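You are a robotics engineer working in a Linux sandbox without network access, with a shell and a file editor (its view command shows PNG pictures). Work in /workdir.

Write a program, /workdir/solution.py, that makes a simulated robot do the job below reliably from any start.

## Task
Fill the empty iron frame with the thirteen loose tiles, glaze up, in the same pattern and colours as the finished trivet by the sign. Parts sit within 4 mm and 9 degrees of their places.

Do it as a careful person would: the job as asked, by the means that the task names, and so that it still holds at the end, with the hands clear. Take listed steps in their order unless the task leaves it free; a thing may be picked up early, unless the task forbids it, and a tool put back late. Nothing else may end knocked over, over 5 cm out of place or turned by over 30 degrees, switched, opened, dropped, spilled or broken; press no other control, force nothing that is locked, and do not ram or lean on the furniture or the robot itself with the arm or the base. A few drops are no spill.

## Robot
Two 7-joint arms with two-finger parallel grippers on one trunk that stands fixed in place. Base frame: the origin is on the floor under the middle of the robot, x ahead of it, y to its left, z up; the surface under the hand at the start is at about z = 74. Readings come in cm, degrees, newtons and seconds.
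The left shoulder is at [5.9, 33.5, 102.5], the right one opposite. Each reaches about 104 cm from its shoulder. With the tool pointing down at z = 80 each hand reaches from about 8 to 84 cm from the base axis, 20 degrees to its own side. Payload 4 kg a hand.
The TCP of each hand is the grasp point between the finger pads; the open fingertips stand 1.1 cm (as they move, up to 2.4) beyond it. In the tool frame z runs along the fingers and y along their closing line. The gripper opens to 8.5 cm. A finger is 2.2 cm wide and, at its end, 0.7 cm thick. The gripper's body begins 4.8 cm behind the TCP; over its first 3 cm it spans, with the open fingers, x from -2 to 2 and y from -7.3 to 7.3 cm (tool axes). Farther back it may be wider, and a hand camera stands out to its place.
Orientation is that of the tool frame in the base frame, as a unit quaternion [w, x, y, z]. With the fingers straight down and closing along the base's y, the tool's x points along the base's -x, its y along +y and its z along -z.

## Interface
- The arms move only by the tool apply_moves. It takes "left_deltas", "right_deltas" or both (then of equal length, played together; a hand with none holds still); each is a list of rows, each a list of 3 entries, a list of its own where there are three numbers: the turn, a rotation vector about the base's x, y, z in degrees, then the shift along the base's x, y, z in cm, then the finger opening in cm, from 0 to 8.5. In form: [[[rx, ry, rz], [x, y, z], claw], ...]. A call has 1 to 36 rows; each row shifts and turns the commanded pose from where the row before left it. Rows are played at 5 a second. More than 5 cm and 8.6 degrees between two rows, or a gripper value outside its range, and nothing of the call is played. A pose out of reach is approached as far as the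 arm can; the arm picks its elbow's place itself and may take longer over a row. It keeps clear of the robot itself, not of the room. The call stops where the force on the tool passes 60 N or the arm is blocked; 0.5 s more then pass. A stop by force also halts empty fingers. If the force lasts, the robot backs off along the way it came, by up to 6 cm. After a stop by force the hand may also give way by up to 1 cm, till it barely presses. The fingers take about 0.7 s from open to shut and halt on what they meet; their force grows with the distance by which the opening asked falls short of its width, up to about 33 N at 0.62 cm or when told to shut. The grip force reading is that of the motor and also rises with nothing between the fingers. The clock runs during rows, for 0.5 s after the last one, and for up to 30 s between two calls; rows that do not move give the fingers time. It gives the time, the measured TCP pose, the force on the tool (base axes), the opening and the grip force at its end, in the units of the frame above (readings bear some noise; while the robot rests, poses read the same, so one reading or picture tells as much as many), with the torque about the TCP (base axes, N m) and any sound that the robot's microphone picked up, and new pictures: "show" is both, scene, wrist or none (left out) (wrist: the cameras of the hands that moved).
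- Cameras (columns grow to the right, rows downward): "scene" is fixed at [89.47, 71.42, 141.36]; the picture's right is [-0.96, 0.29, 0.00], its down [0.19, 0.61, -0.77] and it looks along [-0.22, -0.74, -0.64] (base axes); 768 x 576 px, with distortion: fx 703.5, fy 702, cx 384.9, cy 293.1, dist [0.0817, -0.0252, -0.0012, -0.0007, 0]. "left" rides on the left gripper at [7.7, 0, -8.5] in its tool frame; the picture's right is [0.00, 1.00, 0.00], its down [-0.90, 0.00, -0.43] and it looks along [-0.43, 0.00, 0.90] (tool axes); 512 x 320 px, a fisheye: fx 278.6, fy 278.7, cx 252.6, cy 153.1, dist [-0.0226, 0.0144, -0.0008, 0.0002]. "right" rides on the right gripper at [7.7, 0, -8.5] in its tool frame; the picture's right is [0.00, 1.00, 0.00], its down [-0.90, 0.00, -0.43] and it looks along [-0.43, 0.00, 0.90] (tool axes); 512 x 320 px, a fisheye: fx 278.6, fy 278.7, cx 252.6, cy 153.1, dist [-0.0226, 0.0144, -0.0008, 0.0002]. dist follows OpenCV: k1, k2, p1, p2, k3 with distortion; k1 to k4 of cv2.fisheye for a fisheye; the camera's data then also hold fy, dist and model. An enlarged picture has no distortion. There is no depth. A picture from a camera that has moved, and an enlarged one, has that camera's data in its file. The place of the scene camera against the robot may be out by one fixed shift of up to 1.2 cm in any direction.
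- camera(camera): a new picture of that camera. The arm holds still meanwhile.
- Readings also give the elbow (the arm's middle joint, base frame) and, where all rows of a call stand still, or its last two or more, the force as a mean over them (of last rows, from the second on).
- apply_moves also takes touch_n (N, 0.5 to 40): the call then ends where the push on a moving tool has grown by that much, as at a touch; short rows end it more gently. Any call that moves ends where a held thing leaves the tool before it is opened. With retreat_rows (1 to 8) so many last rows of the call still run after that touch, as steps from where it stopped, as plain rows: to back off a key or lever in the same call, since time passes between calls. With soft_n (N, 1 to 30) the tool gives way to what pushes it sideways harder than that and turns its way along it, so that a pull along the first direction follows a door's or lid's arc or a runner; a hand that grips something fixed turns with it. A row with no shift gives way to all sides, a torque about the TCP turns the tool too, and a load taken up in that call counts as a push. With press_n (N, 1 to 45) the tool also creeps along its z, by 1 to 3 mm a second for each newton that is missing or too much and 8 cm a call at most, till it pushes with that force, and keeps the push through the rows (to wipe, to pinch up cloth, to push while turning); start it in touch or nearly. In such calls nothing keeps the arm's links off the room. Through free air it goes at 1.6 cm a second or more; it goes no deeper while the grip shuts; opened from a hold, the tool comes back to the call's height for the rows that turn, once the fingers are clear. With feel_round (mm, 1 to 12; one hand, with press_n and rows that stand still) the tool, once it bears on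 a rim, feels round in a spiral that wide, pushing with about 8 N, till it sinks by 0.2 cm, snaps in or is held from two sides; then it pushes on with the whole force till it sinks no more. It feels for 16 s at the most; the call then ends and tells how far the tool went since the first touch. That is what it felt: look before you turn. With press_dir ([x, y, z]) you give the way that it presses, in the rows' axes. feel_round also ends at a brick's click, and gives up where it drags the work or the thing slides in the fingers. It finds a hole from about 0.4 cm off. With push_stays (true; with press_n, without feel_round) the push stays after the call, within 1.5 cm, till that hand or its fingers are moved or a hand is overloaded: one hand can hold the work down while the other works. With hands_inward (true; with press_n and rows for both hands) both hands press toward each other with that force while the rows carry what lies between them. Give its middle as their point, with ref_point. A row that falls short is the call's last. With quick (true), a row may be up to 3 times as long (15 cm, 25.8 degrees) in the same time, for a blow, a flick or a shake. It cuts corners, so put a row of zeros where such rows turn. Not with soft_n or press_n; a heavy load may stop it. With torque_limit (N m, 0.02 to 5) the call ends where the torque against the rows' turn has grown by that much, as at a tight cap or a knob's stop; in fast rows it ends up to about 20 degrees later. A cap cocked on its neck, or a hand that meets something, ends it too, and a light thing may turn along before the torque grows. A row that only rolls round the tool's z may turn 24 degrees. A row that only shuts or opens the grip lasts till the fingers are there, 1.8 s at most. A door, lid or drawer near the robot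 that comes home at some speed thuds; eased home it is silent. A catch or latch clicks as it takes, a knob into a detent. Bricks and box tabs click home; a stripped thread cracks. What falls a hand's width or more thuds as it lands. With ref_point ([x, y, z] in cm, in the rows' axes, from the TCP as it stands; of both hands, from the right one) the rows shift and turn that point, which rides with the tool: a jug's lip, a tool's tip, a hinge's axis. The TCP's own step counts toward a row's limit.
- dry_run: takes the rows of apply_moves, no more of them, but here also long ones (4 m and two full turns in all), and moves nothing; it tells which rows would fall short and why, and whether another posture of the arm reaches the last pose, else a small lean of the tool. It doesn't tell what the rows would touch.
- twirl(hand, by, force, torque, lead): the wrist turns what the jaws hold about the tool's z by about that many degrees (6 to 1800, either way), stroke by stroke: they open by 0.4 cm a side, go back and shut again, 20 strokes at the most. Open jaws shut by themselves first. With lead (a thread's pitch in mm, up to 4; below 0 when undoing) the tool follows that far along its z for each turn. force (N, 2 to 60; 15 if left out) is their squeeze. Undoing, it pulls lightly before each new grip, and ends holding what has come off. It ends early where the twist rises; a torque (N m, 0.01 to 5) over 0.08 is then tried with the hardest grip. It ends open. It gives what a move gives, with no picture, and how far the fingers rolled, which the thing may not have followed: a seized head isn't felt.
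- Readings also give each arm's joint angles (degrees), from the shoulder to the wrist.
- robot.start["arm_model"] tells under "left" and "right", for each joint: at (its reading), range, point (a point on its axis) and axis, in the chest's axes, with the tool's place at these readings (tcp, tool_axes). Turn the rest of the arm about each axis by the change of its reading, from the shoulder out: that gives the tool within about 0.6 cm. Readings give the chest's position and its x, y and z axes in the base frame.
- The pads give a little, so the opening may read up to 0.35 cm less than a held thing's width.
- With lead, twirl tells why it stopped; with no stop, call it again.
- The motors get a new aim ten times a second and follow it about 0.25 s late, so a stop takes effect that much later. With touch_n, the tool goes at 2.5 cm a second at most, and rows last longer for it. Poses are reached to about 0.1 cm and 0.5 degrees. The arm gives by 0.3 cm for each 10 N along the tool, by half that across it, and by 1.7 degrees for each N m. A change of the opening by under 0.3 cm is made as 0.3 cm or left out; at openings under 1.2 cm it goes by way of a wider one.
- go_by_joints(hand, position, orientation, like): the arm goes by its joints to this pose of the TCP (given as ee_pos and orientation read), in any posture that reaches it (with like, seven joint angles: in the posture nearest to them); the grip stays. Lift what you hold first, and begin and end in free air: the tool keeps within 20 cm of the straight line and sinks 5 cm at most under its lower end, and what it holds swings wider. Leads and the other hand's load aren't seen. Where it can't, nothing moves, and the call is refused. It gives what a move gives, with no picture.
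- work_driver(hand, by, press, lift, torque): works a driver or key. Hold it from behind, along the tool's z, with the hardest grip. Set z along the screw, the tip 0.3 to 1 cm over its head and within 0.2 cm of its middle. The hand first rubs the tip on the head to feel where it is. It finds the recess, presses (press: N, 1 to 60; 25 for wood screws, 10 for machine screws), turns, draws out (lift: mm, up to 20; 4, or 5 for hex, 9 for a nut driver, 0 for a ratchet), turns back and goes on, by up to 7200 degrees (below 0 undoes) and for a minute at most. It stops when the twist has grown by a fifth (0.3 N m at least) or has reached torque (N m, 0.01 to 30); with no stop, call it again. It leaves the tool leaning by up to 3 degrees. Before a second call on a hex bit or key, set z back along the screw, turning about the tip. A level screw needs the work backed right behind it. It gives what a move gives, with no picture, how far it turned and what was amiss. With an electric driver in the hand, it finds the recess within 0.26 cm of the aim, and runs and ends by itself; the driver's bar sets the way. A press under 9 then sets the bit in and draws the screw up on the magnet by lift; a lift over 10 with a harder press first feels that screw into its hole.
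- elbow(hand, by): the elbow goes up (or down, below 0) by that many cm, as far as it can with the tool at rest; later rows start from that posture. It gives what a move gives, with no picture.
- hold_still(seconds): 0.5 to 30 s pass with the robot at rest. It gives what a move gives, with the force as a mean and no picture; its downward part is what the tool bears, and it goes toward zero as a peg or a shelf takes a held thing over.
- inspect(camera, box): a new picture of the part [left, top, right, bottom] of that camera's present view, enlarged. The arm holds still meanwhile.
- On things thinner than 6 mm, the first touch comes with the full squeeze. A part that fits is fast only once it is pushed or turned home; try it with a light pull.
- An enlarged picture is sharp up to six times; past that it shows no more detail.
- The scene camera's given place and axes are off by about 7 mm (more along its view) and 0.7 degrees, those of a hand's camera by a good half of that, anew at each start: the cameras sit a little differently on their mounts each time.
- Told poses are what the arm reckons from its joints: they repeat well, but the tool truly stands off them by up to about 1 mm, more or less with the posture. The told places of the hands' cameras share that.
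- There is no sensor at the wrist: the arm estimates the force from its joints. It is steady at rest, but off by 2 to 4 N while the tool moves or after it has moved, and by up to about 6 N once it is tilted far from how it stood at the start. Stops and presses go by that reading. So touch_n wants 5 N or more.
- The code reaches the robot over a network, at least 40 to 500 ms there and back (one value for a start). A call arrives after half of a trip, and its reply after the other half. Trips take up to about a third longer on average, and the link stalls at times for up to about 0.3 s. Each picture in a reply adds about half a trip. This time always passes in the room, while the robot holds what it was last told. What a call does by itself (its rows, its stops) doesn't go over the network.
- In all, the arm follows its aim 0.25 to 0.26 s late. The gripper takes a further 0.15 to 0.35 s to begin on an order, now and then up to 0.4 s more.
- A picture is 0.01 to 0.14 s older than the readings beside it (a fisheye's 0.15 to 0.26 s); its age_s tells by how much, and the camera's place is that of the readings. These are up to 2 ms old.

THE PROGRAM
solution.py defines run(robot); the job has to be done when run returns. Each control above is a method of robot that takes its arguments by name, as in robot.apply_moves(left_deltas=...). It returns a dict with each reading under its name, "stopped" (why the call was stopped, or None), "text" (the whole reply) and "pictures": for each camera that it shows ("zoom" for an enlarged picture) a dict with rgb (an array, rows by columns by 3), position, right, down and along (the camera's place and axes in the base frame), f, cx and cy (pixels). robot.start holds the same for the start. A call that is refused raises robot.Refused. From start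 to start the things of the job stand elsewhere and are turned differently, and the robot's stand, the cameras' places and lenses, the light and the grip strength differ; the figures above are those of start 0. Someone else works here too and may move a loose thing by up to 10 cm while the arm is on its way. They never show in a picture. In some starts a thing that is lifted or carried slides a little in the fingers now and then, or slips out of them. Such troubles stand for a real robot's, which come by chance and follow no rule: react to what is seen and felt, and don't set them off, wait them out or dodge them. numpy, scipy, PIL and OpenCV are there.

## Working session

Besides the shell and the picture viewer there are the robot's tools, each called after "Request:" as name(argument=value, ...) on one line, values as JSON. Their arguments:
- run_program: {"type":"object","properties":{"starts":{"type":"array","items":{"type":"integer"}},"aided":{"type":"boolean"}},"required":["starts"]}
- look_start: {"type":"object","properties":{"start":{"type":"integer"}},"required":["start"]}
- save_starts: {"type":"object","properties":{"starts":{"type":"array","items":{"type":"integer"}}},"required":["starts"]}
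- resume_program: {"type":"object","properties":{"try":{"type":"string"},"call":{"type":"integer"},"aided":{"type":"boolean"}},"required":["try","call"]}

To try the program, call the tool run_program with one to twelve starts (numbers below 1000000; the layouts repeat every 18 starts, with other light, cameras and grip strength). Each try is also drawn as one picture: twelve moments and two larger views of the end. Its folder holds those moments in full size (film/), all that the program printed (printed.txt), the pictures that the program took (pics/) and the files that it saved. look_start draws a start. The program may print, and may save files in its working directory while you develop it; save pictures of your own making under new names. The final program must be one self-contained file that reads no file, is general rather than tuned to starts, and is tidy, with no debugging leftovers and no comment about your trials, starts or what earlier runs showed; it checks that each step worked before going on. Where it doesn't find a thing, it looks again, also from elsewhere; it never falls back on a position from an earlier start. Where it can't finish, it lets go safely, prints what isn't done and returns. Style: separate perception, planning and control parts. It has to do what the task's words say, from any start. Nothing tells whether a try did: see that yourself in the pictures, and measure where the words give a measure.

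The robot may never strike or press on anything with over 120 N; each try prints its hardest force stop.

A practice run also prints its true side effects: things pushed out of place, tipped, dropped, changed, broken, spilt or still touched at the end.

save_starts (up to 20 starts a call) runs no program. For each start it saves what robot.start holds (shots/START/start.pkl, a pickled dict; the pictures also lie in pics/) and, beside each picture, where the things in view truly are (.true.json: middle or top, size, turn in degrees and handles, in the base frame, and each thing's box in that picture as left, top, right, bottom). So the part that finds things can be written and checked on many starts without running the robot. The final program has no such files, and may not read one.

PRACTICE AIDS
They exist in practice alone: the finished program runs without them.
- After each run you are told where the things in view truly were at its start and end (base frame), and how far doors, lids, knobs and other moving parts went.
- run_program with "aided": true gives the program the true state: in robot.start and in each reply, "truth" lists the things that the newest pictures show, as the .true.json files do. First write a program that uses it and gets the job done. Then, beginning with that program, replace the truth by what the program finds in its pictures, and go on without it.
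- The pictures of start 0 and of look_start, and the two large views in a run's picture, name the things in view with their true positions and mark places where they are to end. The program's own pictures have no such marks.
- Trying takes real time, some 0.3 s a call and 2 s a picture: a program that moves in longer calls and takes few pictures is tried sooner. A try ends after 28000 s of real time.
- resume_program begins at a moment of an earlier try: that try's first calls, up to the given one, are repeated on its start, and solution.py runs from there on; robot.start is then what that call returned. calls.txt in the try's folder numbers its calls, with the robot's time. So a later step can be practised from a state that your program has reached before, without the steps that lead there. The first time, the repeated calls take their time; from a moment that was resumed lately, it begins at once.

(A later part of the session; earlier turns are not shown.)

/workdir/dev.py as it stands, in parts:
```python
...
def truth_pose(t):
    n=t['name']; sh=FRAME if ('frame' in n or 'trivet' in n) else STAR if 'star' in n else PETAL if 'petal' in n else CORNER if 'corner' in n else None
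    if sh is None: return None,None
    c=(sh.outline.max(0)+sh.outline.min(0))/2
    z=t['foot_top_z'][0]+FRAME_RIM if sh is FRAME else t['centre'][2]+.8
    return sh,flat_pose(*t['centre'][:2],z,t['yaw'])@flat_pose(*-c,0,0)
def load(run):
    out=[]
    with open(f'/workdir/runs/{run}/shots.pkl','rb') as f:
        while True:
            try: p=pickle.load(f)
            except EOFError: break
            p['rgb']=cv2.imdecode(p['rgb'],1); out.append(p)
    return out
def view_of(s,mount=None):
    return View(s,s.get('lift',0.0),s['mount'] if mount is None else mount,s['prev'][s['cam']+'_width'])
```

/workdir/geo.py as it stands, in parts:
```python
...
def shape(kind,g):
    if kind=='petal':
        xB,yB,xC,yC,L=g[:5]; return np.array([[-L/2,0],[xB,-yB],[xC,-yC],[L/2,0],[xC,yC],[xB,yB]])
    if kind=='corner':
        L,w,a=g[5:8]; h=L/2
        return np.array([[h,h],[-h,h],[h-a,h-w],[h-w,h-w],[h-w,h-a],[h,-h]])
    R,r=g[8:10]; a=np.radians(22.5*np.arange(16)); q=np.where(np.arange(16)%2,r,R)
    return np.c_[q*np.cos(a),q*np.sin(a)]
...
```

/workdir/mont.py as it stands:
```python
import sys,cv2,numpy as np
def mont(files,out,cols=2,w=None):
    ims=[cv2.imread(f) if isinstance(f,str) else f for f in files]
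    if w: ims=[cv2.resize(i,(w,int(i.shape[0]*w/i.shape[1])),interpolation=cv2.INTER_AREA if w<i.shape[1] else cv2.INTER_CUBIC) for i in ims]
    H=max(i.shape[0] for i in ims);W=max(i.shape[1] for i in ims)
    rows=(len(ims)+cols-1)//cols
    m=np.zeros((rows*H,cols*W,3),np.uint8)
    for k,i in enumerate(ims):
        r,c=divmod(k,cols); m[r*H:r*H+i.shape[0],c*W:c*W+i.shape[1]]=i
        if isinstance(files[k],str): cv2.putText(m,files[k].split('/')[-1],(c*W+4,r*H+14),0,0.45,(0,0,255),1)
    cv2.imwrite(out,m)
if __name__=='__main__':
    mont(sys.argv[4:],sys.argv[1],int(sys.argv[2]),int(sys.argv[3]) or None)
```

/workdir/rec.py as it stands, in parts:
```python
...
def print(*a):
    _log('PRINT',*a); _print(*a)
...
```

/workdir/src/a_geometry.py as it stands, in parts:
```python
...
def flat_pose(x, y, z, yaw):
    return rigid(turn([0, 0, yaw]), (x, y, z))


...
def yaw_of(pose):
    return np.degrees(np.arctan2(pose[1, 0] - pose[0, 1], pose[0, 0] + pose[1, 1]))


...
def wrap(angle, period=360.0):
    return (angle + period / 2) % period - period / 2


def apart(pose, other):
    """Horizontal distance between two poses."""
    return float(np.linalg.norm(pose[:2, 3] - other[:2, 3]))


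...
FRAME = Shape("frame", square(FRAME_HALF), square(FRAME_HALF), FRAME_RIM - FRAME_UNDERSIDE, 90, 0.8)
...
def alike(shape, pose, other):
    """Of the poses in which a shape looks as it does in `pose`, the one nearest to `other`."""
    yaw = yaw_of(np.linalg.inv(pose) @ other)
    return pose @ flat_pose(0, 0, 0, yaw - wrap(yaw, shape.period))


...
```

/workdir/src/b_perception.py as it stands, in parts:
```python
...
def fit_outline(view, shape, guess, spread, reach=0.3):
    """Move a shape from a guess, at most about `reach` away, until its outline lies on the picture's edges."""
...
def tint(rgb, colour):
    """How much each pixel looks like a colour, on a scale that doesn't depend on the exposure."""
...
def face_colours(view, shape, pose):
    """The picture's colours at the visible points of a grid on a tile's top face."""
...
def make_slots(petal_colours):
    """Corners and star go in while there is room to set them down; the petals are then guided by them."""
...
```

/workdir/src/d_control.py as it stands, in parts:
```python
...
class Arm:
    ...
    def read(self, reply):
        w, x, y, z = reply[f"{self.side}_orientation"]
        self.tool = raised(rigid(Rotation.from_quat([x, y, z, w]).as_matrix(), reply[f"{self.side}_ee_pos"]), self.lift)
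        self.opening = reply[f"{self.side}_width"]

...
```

View /workdir/tmp/m.png

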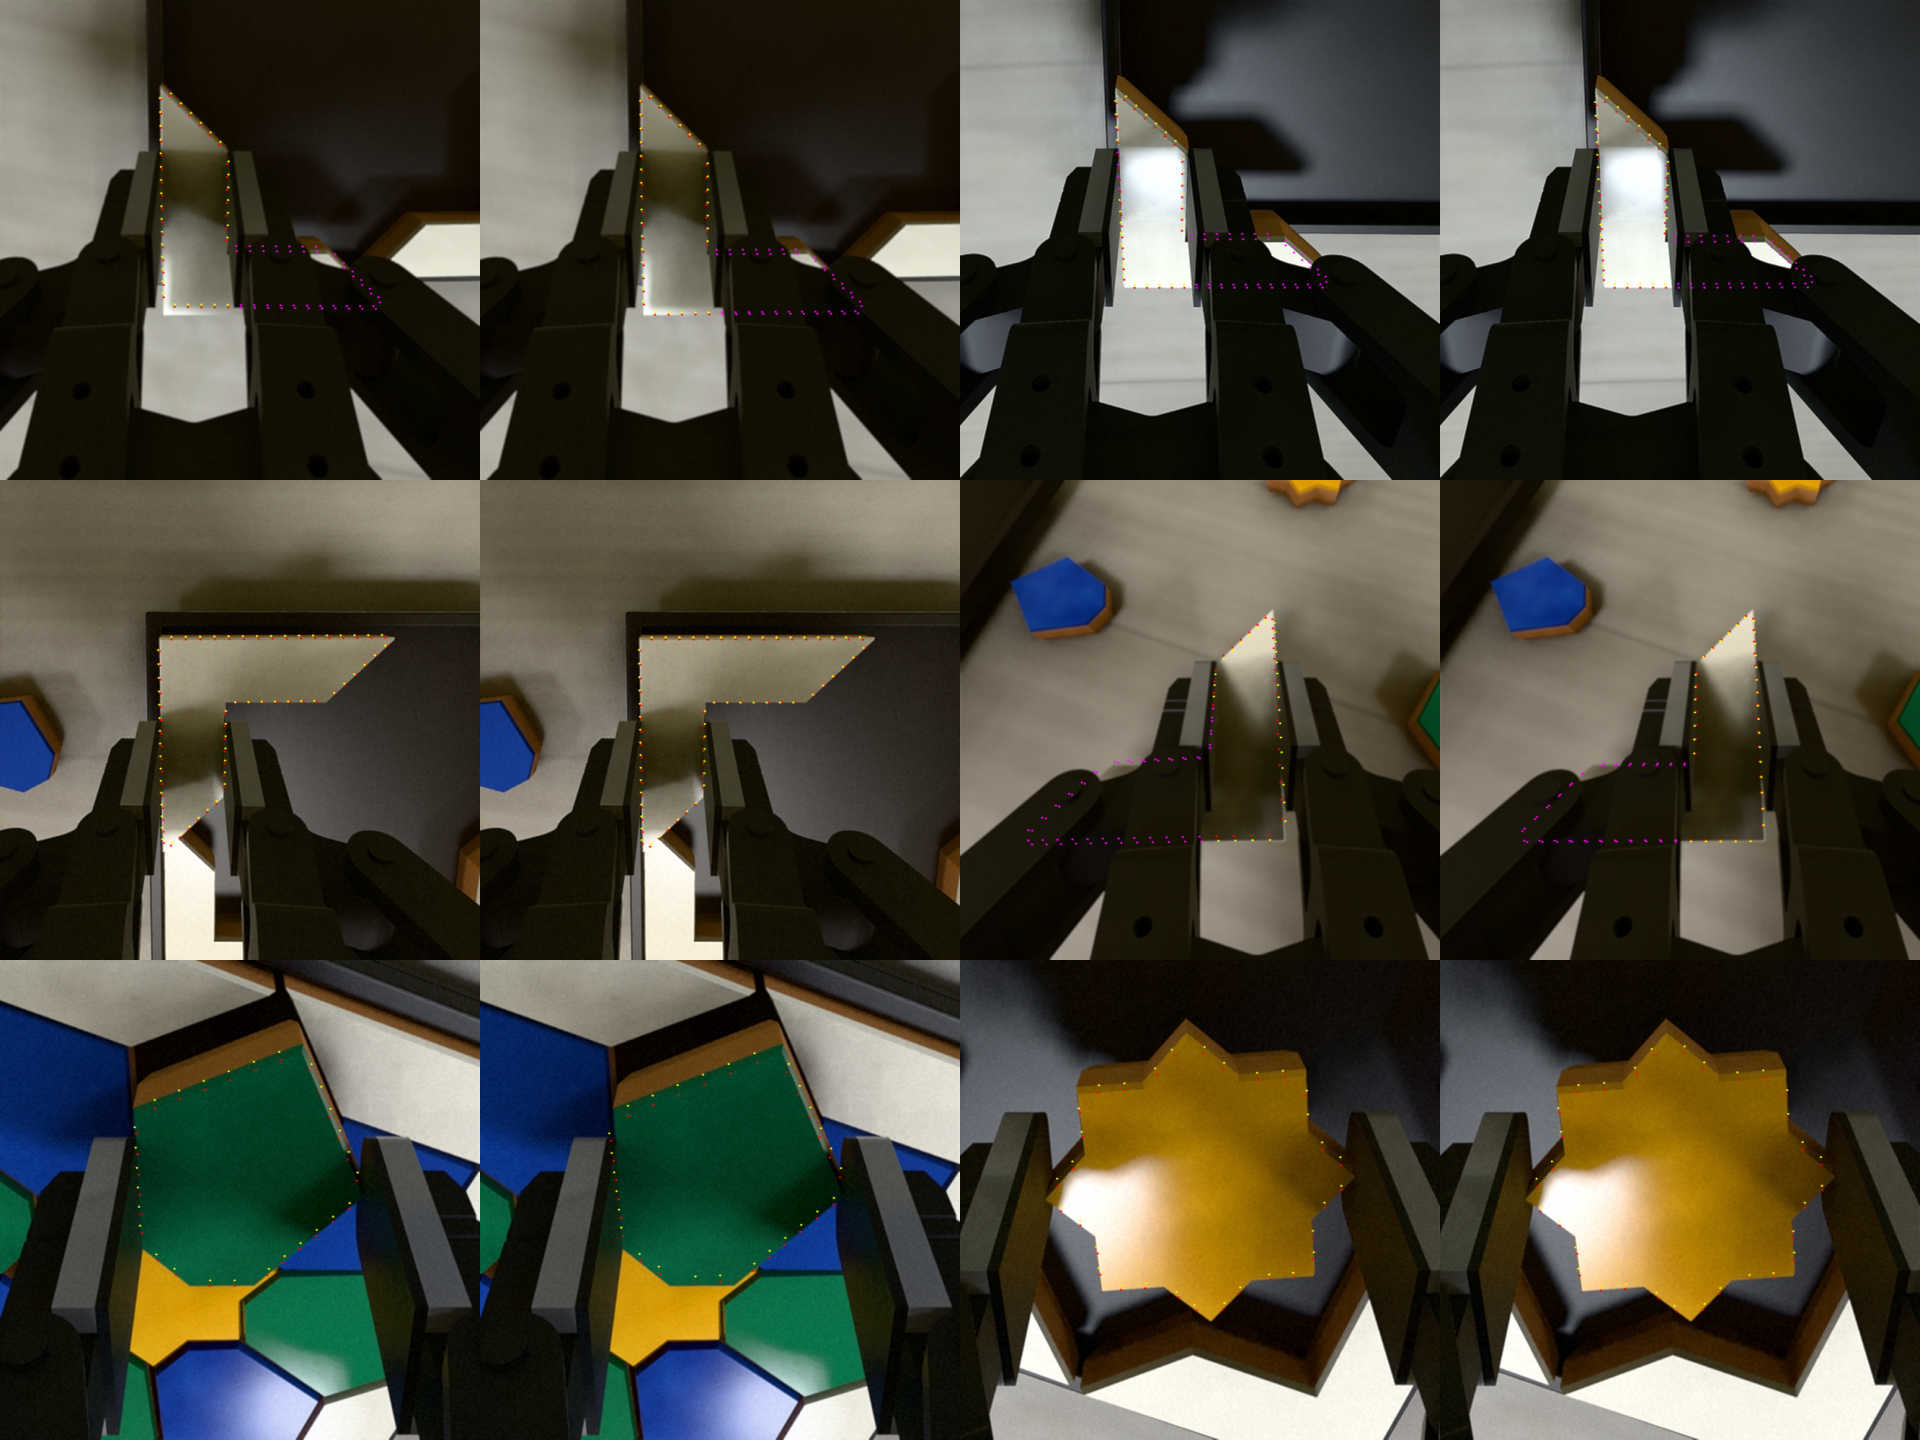

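```bash
cd /workdir && cat > t17.py <<'E'
from dev import *
import re,sys
rows=[]
for run in sys.argv[1:]:
    S=load(run); L=open(f'runs/{run}/log.txt').read().split('\n')
    for n,l in enumerate(L):
        m=re.search(r'picture (\d+) measure_frame',l)
        if not m: continue
        s=S[int(m.group(1))]; v=view_of(s)
        m2=re.search(r'locate_frame \((\S+) (\S+) (\S+) yaw (\S+)',L[n+1])
        if not m2: continue
        fr=flat_pose(*map(float,m2.groups()))
        tf=[truth_pose(t)[1] for t in s['truth'] if t['name']=='empty iron frame'][0]
        tf=alike(FRAME,tf,fr)
        T=[(t['name'],*truth_pose(t)) for t in s['truth'] if 'tile' in t['name']]
        for slot in make_slots(['green','blue']*4):
            goal=fr@slot.place
            tr=[p for nm,sh,p in T if sh is slot.shape and apart(p,tf@slot.place)<.6]
            f=fit_outline(v,slot.shape,goal,(1,1,.02,.1,.1,10))
            fc=face_colours(v,slot.shape,goal)
            if not len(fc): print('unseen',run,m.group(1)); continue
            err=np.nan; ye=np.nan
            if tr:
                a=np.linalg.inv(fr)@f.pose; b=np.linalg.inv(tf)@tr[0]; err=apart(a,b); ye=wrap(yaw_of(a)-yaw_of(b),slot.shape.period)
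            rows.append((slot.colour,bool(tr),f.support,f.seen,apart(f.pose,goal),err,abs(ye),*np.percentile(tint(fc,slot.colour),[10,50,90]),*np.percentile(fc.max(1),[10,50]),run,m.group(1)))
pickle.dump(rows,open('tmp/slots.pkl','wb'))
print('support seen off err yawerr tint10 tint50 tint90 max10 max50')
for c in ('white','yellow','blue','green'):
    for filled in (True,False):
        A=np.array([r[2:-2] for r in rows if r[0]==c and r[1]==filled],float)
        print(c,filled,len(A)); print(np.nanpercentile(A,[0,5,50,95,100],axis=0))
E
python3 t17.py 008_start0 008_start1 008_start2 008_start10 2>&1 | grep -v -i warn
```

```text
  return fnb._ureduce(a,
support seen off err yawerr tint10 tint50 tint90 max10 max50
white True 183
[[  1.     1.     0.01   0.01   0.     4.72   4.76   4.8  138.68 143.38]
 [  1.     1.     0.01   0.02   0.02   4.89   4.94   5.01 151.64 160.81]
 [  1.     1.     0.07   0.06   0.39   5.18   5.34   5.37 197.78 226.53]
 [  1.     1.     0.22   0.14   0.83   5.45   5.49   5.51 240.93 252.05]
 [  1.     1.     0.28   0.16   0.97   5.52   5.53   5.55 253.69 254.97]]
white False 81
[[ 0.19  1.    0.03   nan   nan  2.48  2.56  2.65  2.41  7.61]
 [ 0.53  1.    0.07   nan   nan  2.48  2.56  2.7   3.35 11.49]
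 [ 0.57  1.    0.16   nan   nan  2.62  3.04  3.29  7.62 20.03]
 [ 0.64  1.    0.3    nan   nan  3.45  3.85  4.31 22.75 40.39]
 [ 0.69  1.    0.34   nan   nan  3.66  4.03  4.35 33.13 46.78]]
yellow True 34
[[  1.     1.     0.03   0.03   0.     1.96   2.15   2.24 137.66 148.07]
 [  1.     1.     0.04   0.04   0.02   2.03   2.2    2.33 143.46 153.59]
 [  1.     1.     0.06   0.06   0.28   2.17   2.27   2.38 159.77 172.71]
 [  1.     1.     0.08   0.13   0.89   2.22   2.35   2.47 174.48 187.44]
 [  1.     1.     0.14   0.13   0.95   2.24   2.36   2.51 210.63 217.15]]
yellow False 32
[[ 0.    1.    0.     nan   nan  0.09  0.14  0.2  14.4  17.47]
 [ 0.    1.    0.     nan   nan  0.1   0.21  0.31 15.97 18.66]
 [ 0.03  1.    0.05   nan   nan  0.34  0.45  0.54 20.98 23.4 ]
 [ 0.19  1.    0.3    nan   nan  0.43  0.54  0.62 26.23 28.48]
 [ 0.25  1.    0.43   nan   nan  0.47  0.55  0.65 30.49 32.67]]
blue True 82
[[  0.64   1.     0.     0.01   0.     0.75   0.78   0.81  80.31  85.19]
 [  0.68   1.     0.03   0.02   0.08   0.76   0.78   0.81  86.17  89.49]
 [  0.93   1.     0.1    0.07   0.65   0.79   0.81   0.83 103.55 116.7 ]
 [  1.     1.     0.19   0.15   2.35   0.81   0.83   0.88 148.64 152.54]
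 [  1.     1.     0.26   0.21   2.54   0.83   0.84   0.89 154.89 161.38]]
blue False 182
[[ 0.    1.    0.     nan   nan -1.13 -0.88 -0.78  7.62 13.34]
 [ 0.    1.    0.     nan   nan -0.97 -0.82 -0.72  9.97 18.06]
 [ 0.43  1.    0.17   nan   nan -0.69 -0.53 -0.35 20.17 25.72]
 [ 0.57  1.    0.31   nan   nan -0.19 -0.03  0.04 28.36 34.75]
 [ 0.68  1.    0.4    nan   nan -0.06  0.02  0.06 35.09 38.24]]
green True 20
[[  0.71   1.     0.03   0.01   0.06   0.36   0.39   0.41  63.94  64.94]
 [  0.78   1.     0.08   0.02   0.08   0.37   0.39   0.41  64.41  66.24]
 [  0.93   1.     0.16   0.06   0.49   0.45   0.47   0.48  88.15  98.91]
 [  1.     1.     0.24   0.11   1.4    0.54   0.56   0.58 107.01 115.85]
 [  1.     1.     0.27   0.13   2.07   0.54   0.57   0.59 111.11 118.19]]
green False 244
[[ 0.    1.    0.     nan   nan -0.52 -0.38 -0.3   5.36 12.91]
 [ 0.04  1.    0.02   nan   nan -0.42 -0.32 -0.26  9.62 15.24]
 [ 0.46  1.    0.2    nan   nan -0.25 -0.17 -0.13 17.47 25.3 ]
 [ 0.75  1.    0.32   nan   nan -0.08 -0.04 -0.   30.13 45.42]
 [ 0.93  1.    0.38   nan   nan -0.02  0.    0.03 44.4  64.25]]
```

```bash
cd /workdir && sed -n 84,135p runs/008_start10/log.txt | grep -E "locate|solve|feel_to" | cut -c1-200; grep -h solve_mount runs/008*/log.txt
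```

```text
    locate_tile blue petal (51.35 -14.79 76.35 yaw 79.5 tilt 0.2) from (50.89 -14.78 75.60 yaw 79.3 tilt 0.0) 1.00/1.00 0.39/1.00 1.00/1.00
  [73] t=158.5 feel_to<calibrate_on r [51.4, -14.8, 78.0] err [0.04, -0.03, 0.24] [0.0, -0.1, 0.0] w=0.0 F=[-1.4, -0.3, 6.2] 
    locate_tile blue petal (66.18 -5.03 76.27 yaw 94.9 tilt 0.7) from (65.56 -4.32 75.60 yaw 97.6 tilt 0.0) 0.21/1.00 0.43/1.00 1.00/1.00
  [80] t=174.5 feel_to<calibrate_on r [66.1, -5.1, 78.0] err [-0.01, -0.03, 0.36] [0.0, 0.0, 0.0] w=0.0 F=[-1.2, 0.0, 0.5] stopped in row 16 (right hand): the force on the tool changed by as much as w
    locate_tile blue petal (65.57 -4.83 75.03 yaw 89.2 tilt 16.0) from (66.18 -5.03 75.60 yaw 94.9 tilt 0.0) 0.61/1.00 0.79/1.00 0.46/1.00
    locate_tile blue petal (65.84 -4.68 76.25 yaw 94.9 tilt 0.9) from (66.18 -5.03 75.60 yaw 94.9 tilt 0.0) 0.79/1.00 0.21/1.00 1.00/1.00
    locate_tile blue petal (65.94 -5.21 76.10 yaw 94.7 tilt 1.2) from (66.18 -5.03 75.60 yaw 94.9 tilt 0.0) 0.68/1.00 0.21/1.00 1.00/1.00
    locate_tile blue petal (66.56 -4.74 76.22 yaw 94.9 tilt 1.1) from (66.18 -5.03 75.60 yaw 94.9 tilt 0.0) 0.39/1.00 0.36/1.00 1.00/1.00
    solve_mount [-0.16 -0.21  0.44] [ 0.76 -0.49  0.1 ] worst 37.0
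    locate_tile green petal (66.61 -22.88 75.78 yaw 27.2 tilt 0.5) from (65.96 -22.92 75.60 yaw 24.4 tilt 0.0) 1.00/1.00 1.00/1.00 0.18/1.00
  [93] t=201.0 feel_to<calibrate_on r [66.6, -22.8, 78.0] err [0.0, 0.04, 0.79] [-0.0, 0.1, -0.0] w=0.0 F=[-0.1, -1.5, 1.2] stopped in row 15 (right hand): the force on the tool changed by as much as 
    locate_tile green petal (66.62 -22.91 75.83 yaw 26.9 tilt 0.8) from (66.61 -22.88 75.60 yaw 27.2 tilt 0.0) 1.00/1.00 1.00/1.00 0.54/1.00
    locate_tile green petal (66.52 -22.95 75.79 yaw 27.2 tilt 0.6) from (66.61 -22.88 75.60 yaw 27.2 tilt 0.0) 1.00/1.00 1.00/1.00
    locate_tile green petal (66.55 -22.90 75.69 yaw 27.4 tilt 0.6) from (66.61 -22.88 75.60 yaw 27.2 tilt 0.0) 1.00/1.00 1.00/1.00
    locate_tile green petal (66.53 -22.86 75.72 yaw 27.2 tilt 0.3) from (66.61 -22.88 75.60 yaw 27.2 tilt 0.0) 1.00/1.00 1.00/1.00
    solve_mount [-0.26 -0.35  0.61] [ 0.33 -0.21  0.04] worst 1.7
    locate_tile green petal (53.75 18.87 76.09 yaw 19.5 tilt 1.0) from (53.53 18.93 75.60 yaw 18.3 tilt 0.0) 1.00/1.00 1.00/1.00 0.18/1.00
  [109] t=233.9 feel_to<calibrate_on l [53.7, 18.9, 78.0] err [0.03, 0.05, 0.54] [0.0, 0.1, 0.0] w=0.0 F=[-0.3, -1.4, 3.6] stopped in row 16 (left hand): the force on the tool changed by as much as wa
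    solve_mount [ 0.23 -0.39  0.42] [-0.28 -0.24  0.08] worst 1.9
    solve_mount [ 0.16 -0.07  0.22] [-0.26  0.11  0.13] worst 2.1
    solve_mount [ 0.09  0.02 -0.51] [0.26 0.31 0.2 ] worst 1.3
    solve_mount [-0.17 -0.32  0.49] [-0.11  0.38  0.24] worst 2.2
    solve_mount [-0.16 -0.21  0.44] [ 0.76 -0.49  0.1 ] worst 37.0
    solve_mount [-0.26 -0.35  0.61] [ 0.33 -0.21  0.04] worst 1.7
    solve_mount [-0.   -0.06  0.29] [ 0.1  -0.   -0.35] worst 2.1
    solve_mount [-0.41 -0.63 -0.04] [-0.13 -0.07  0.2 ] worst 1.9
    solve_mount [-0.01  0.05 -0.84] [-0.05 -0.27 -0.01] worst 1.4
```

```bash
cd /workdir && cat > t18.py <<'E'
import re,sys,numpy as np
for run in sys.argv[1:]:
    L=open(f'runs/{run}/log.txt').read().split('\n'); out=[]
    for n,l in enumerate(L):
        if re.search(r'picture \d+ place',l) and 'locate_tile' in L[n+1]:
            m=re.search(r'locate_tile (\w+) \w+ \((\S+) (\S+) (\S+) yaw (\S+) tilt (\S+)\) from \((\S+) (\S+) (\S+) yaw (\S+)',L[n+1])
            if not m: out.append('None'); continue
            a=list(map(float,m.groups()[1:]))
            out.append('%s %.2f %+.0f'%(m.group(1)[0],np.hypot(a[0]-a[5],a[1]-a[6]),(a[3]-a[8]+180)%360-180))
    print(run,' | '.join(out))
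E
python3 t18.py 008_start0 008_start1 008_start2 008_start10
```

```text
008_start0 w 0.14 -0 | w 0.12 -1 | w 0.06 +0 | w 0.05 +0 | y 0.07 -0 | b 0.09 -2 | b 0.10 +1 | b 0.13 -1 | b 0.18 -3 | g 0.15 +0 | g 0.06 +1 | g 0.26 -1 | g 0.08 -0
008_start1 w 0.08 +0 | w 0.12 -0 | w 0.06 -0 | w 0.08 +0 | y 0.01 -0 | b 0.03 +1 | b 0.20 +5 | b 0.08 +1 | b 0.16 +3
008_start2 w 0.31 -1 | w 0.05 +0 | w 0.09 +0 | w 0.01 +1 | y 0.10 +0 | b 0.03 +1 | b 0.09 +2 | b 0.10 +1 | b 0.07 +0 | g 0.13 +2 | g 0.11 -0 | g 0.06 +3 | g 0.10 -0
008_start10 w 0.06 -0 | w 0.09 +0 | w 0.18 -0 | w 0.06 +0 | y 0.07 +0 | b 0.04 +0 | b 0.13 +6 | b 0.17 +2 | b 0.04 +2
```

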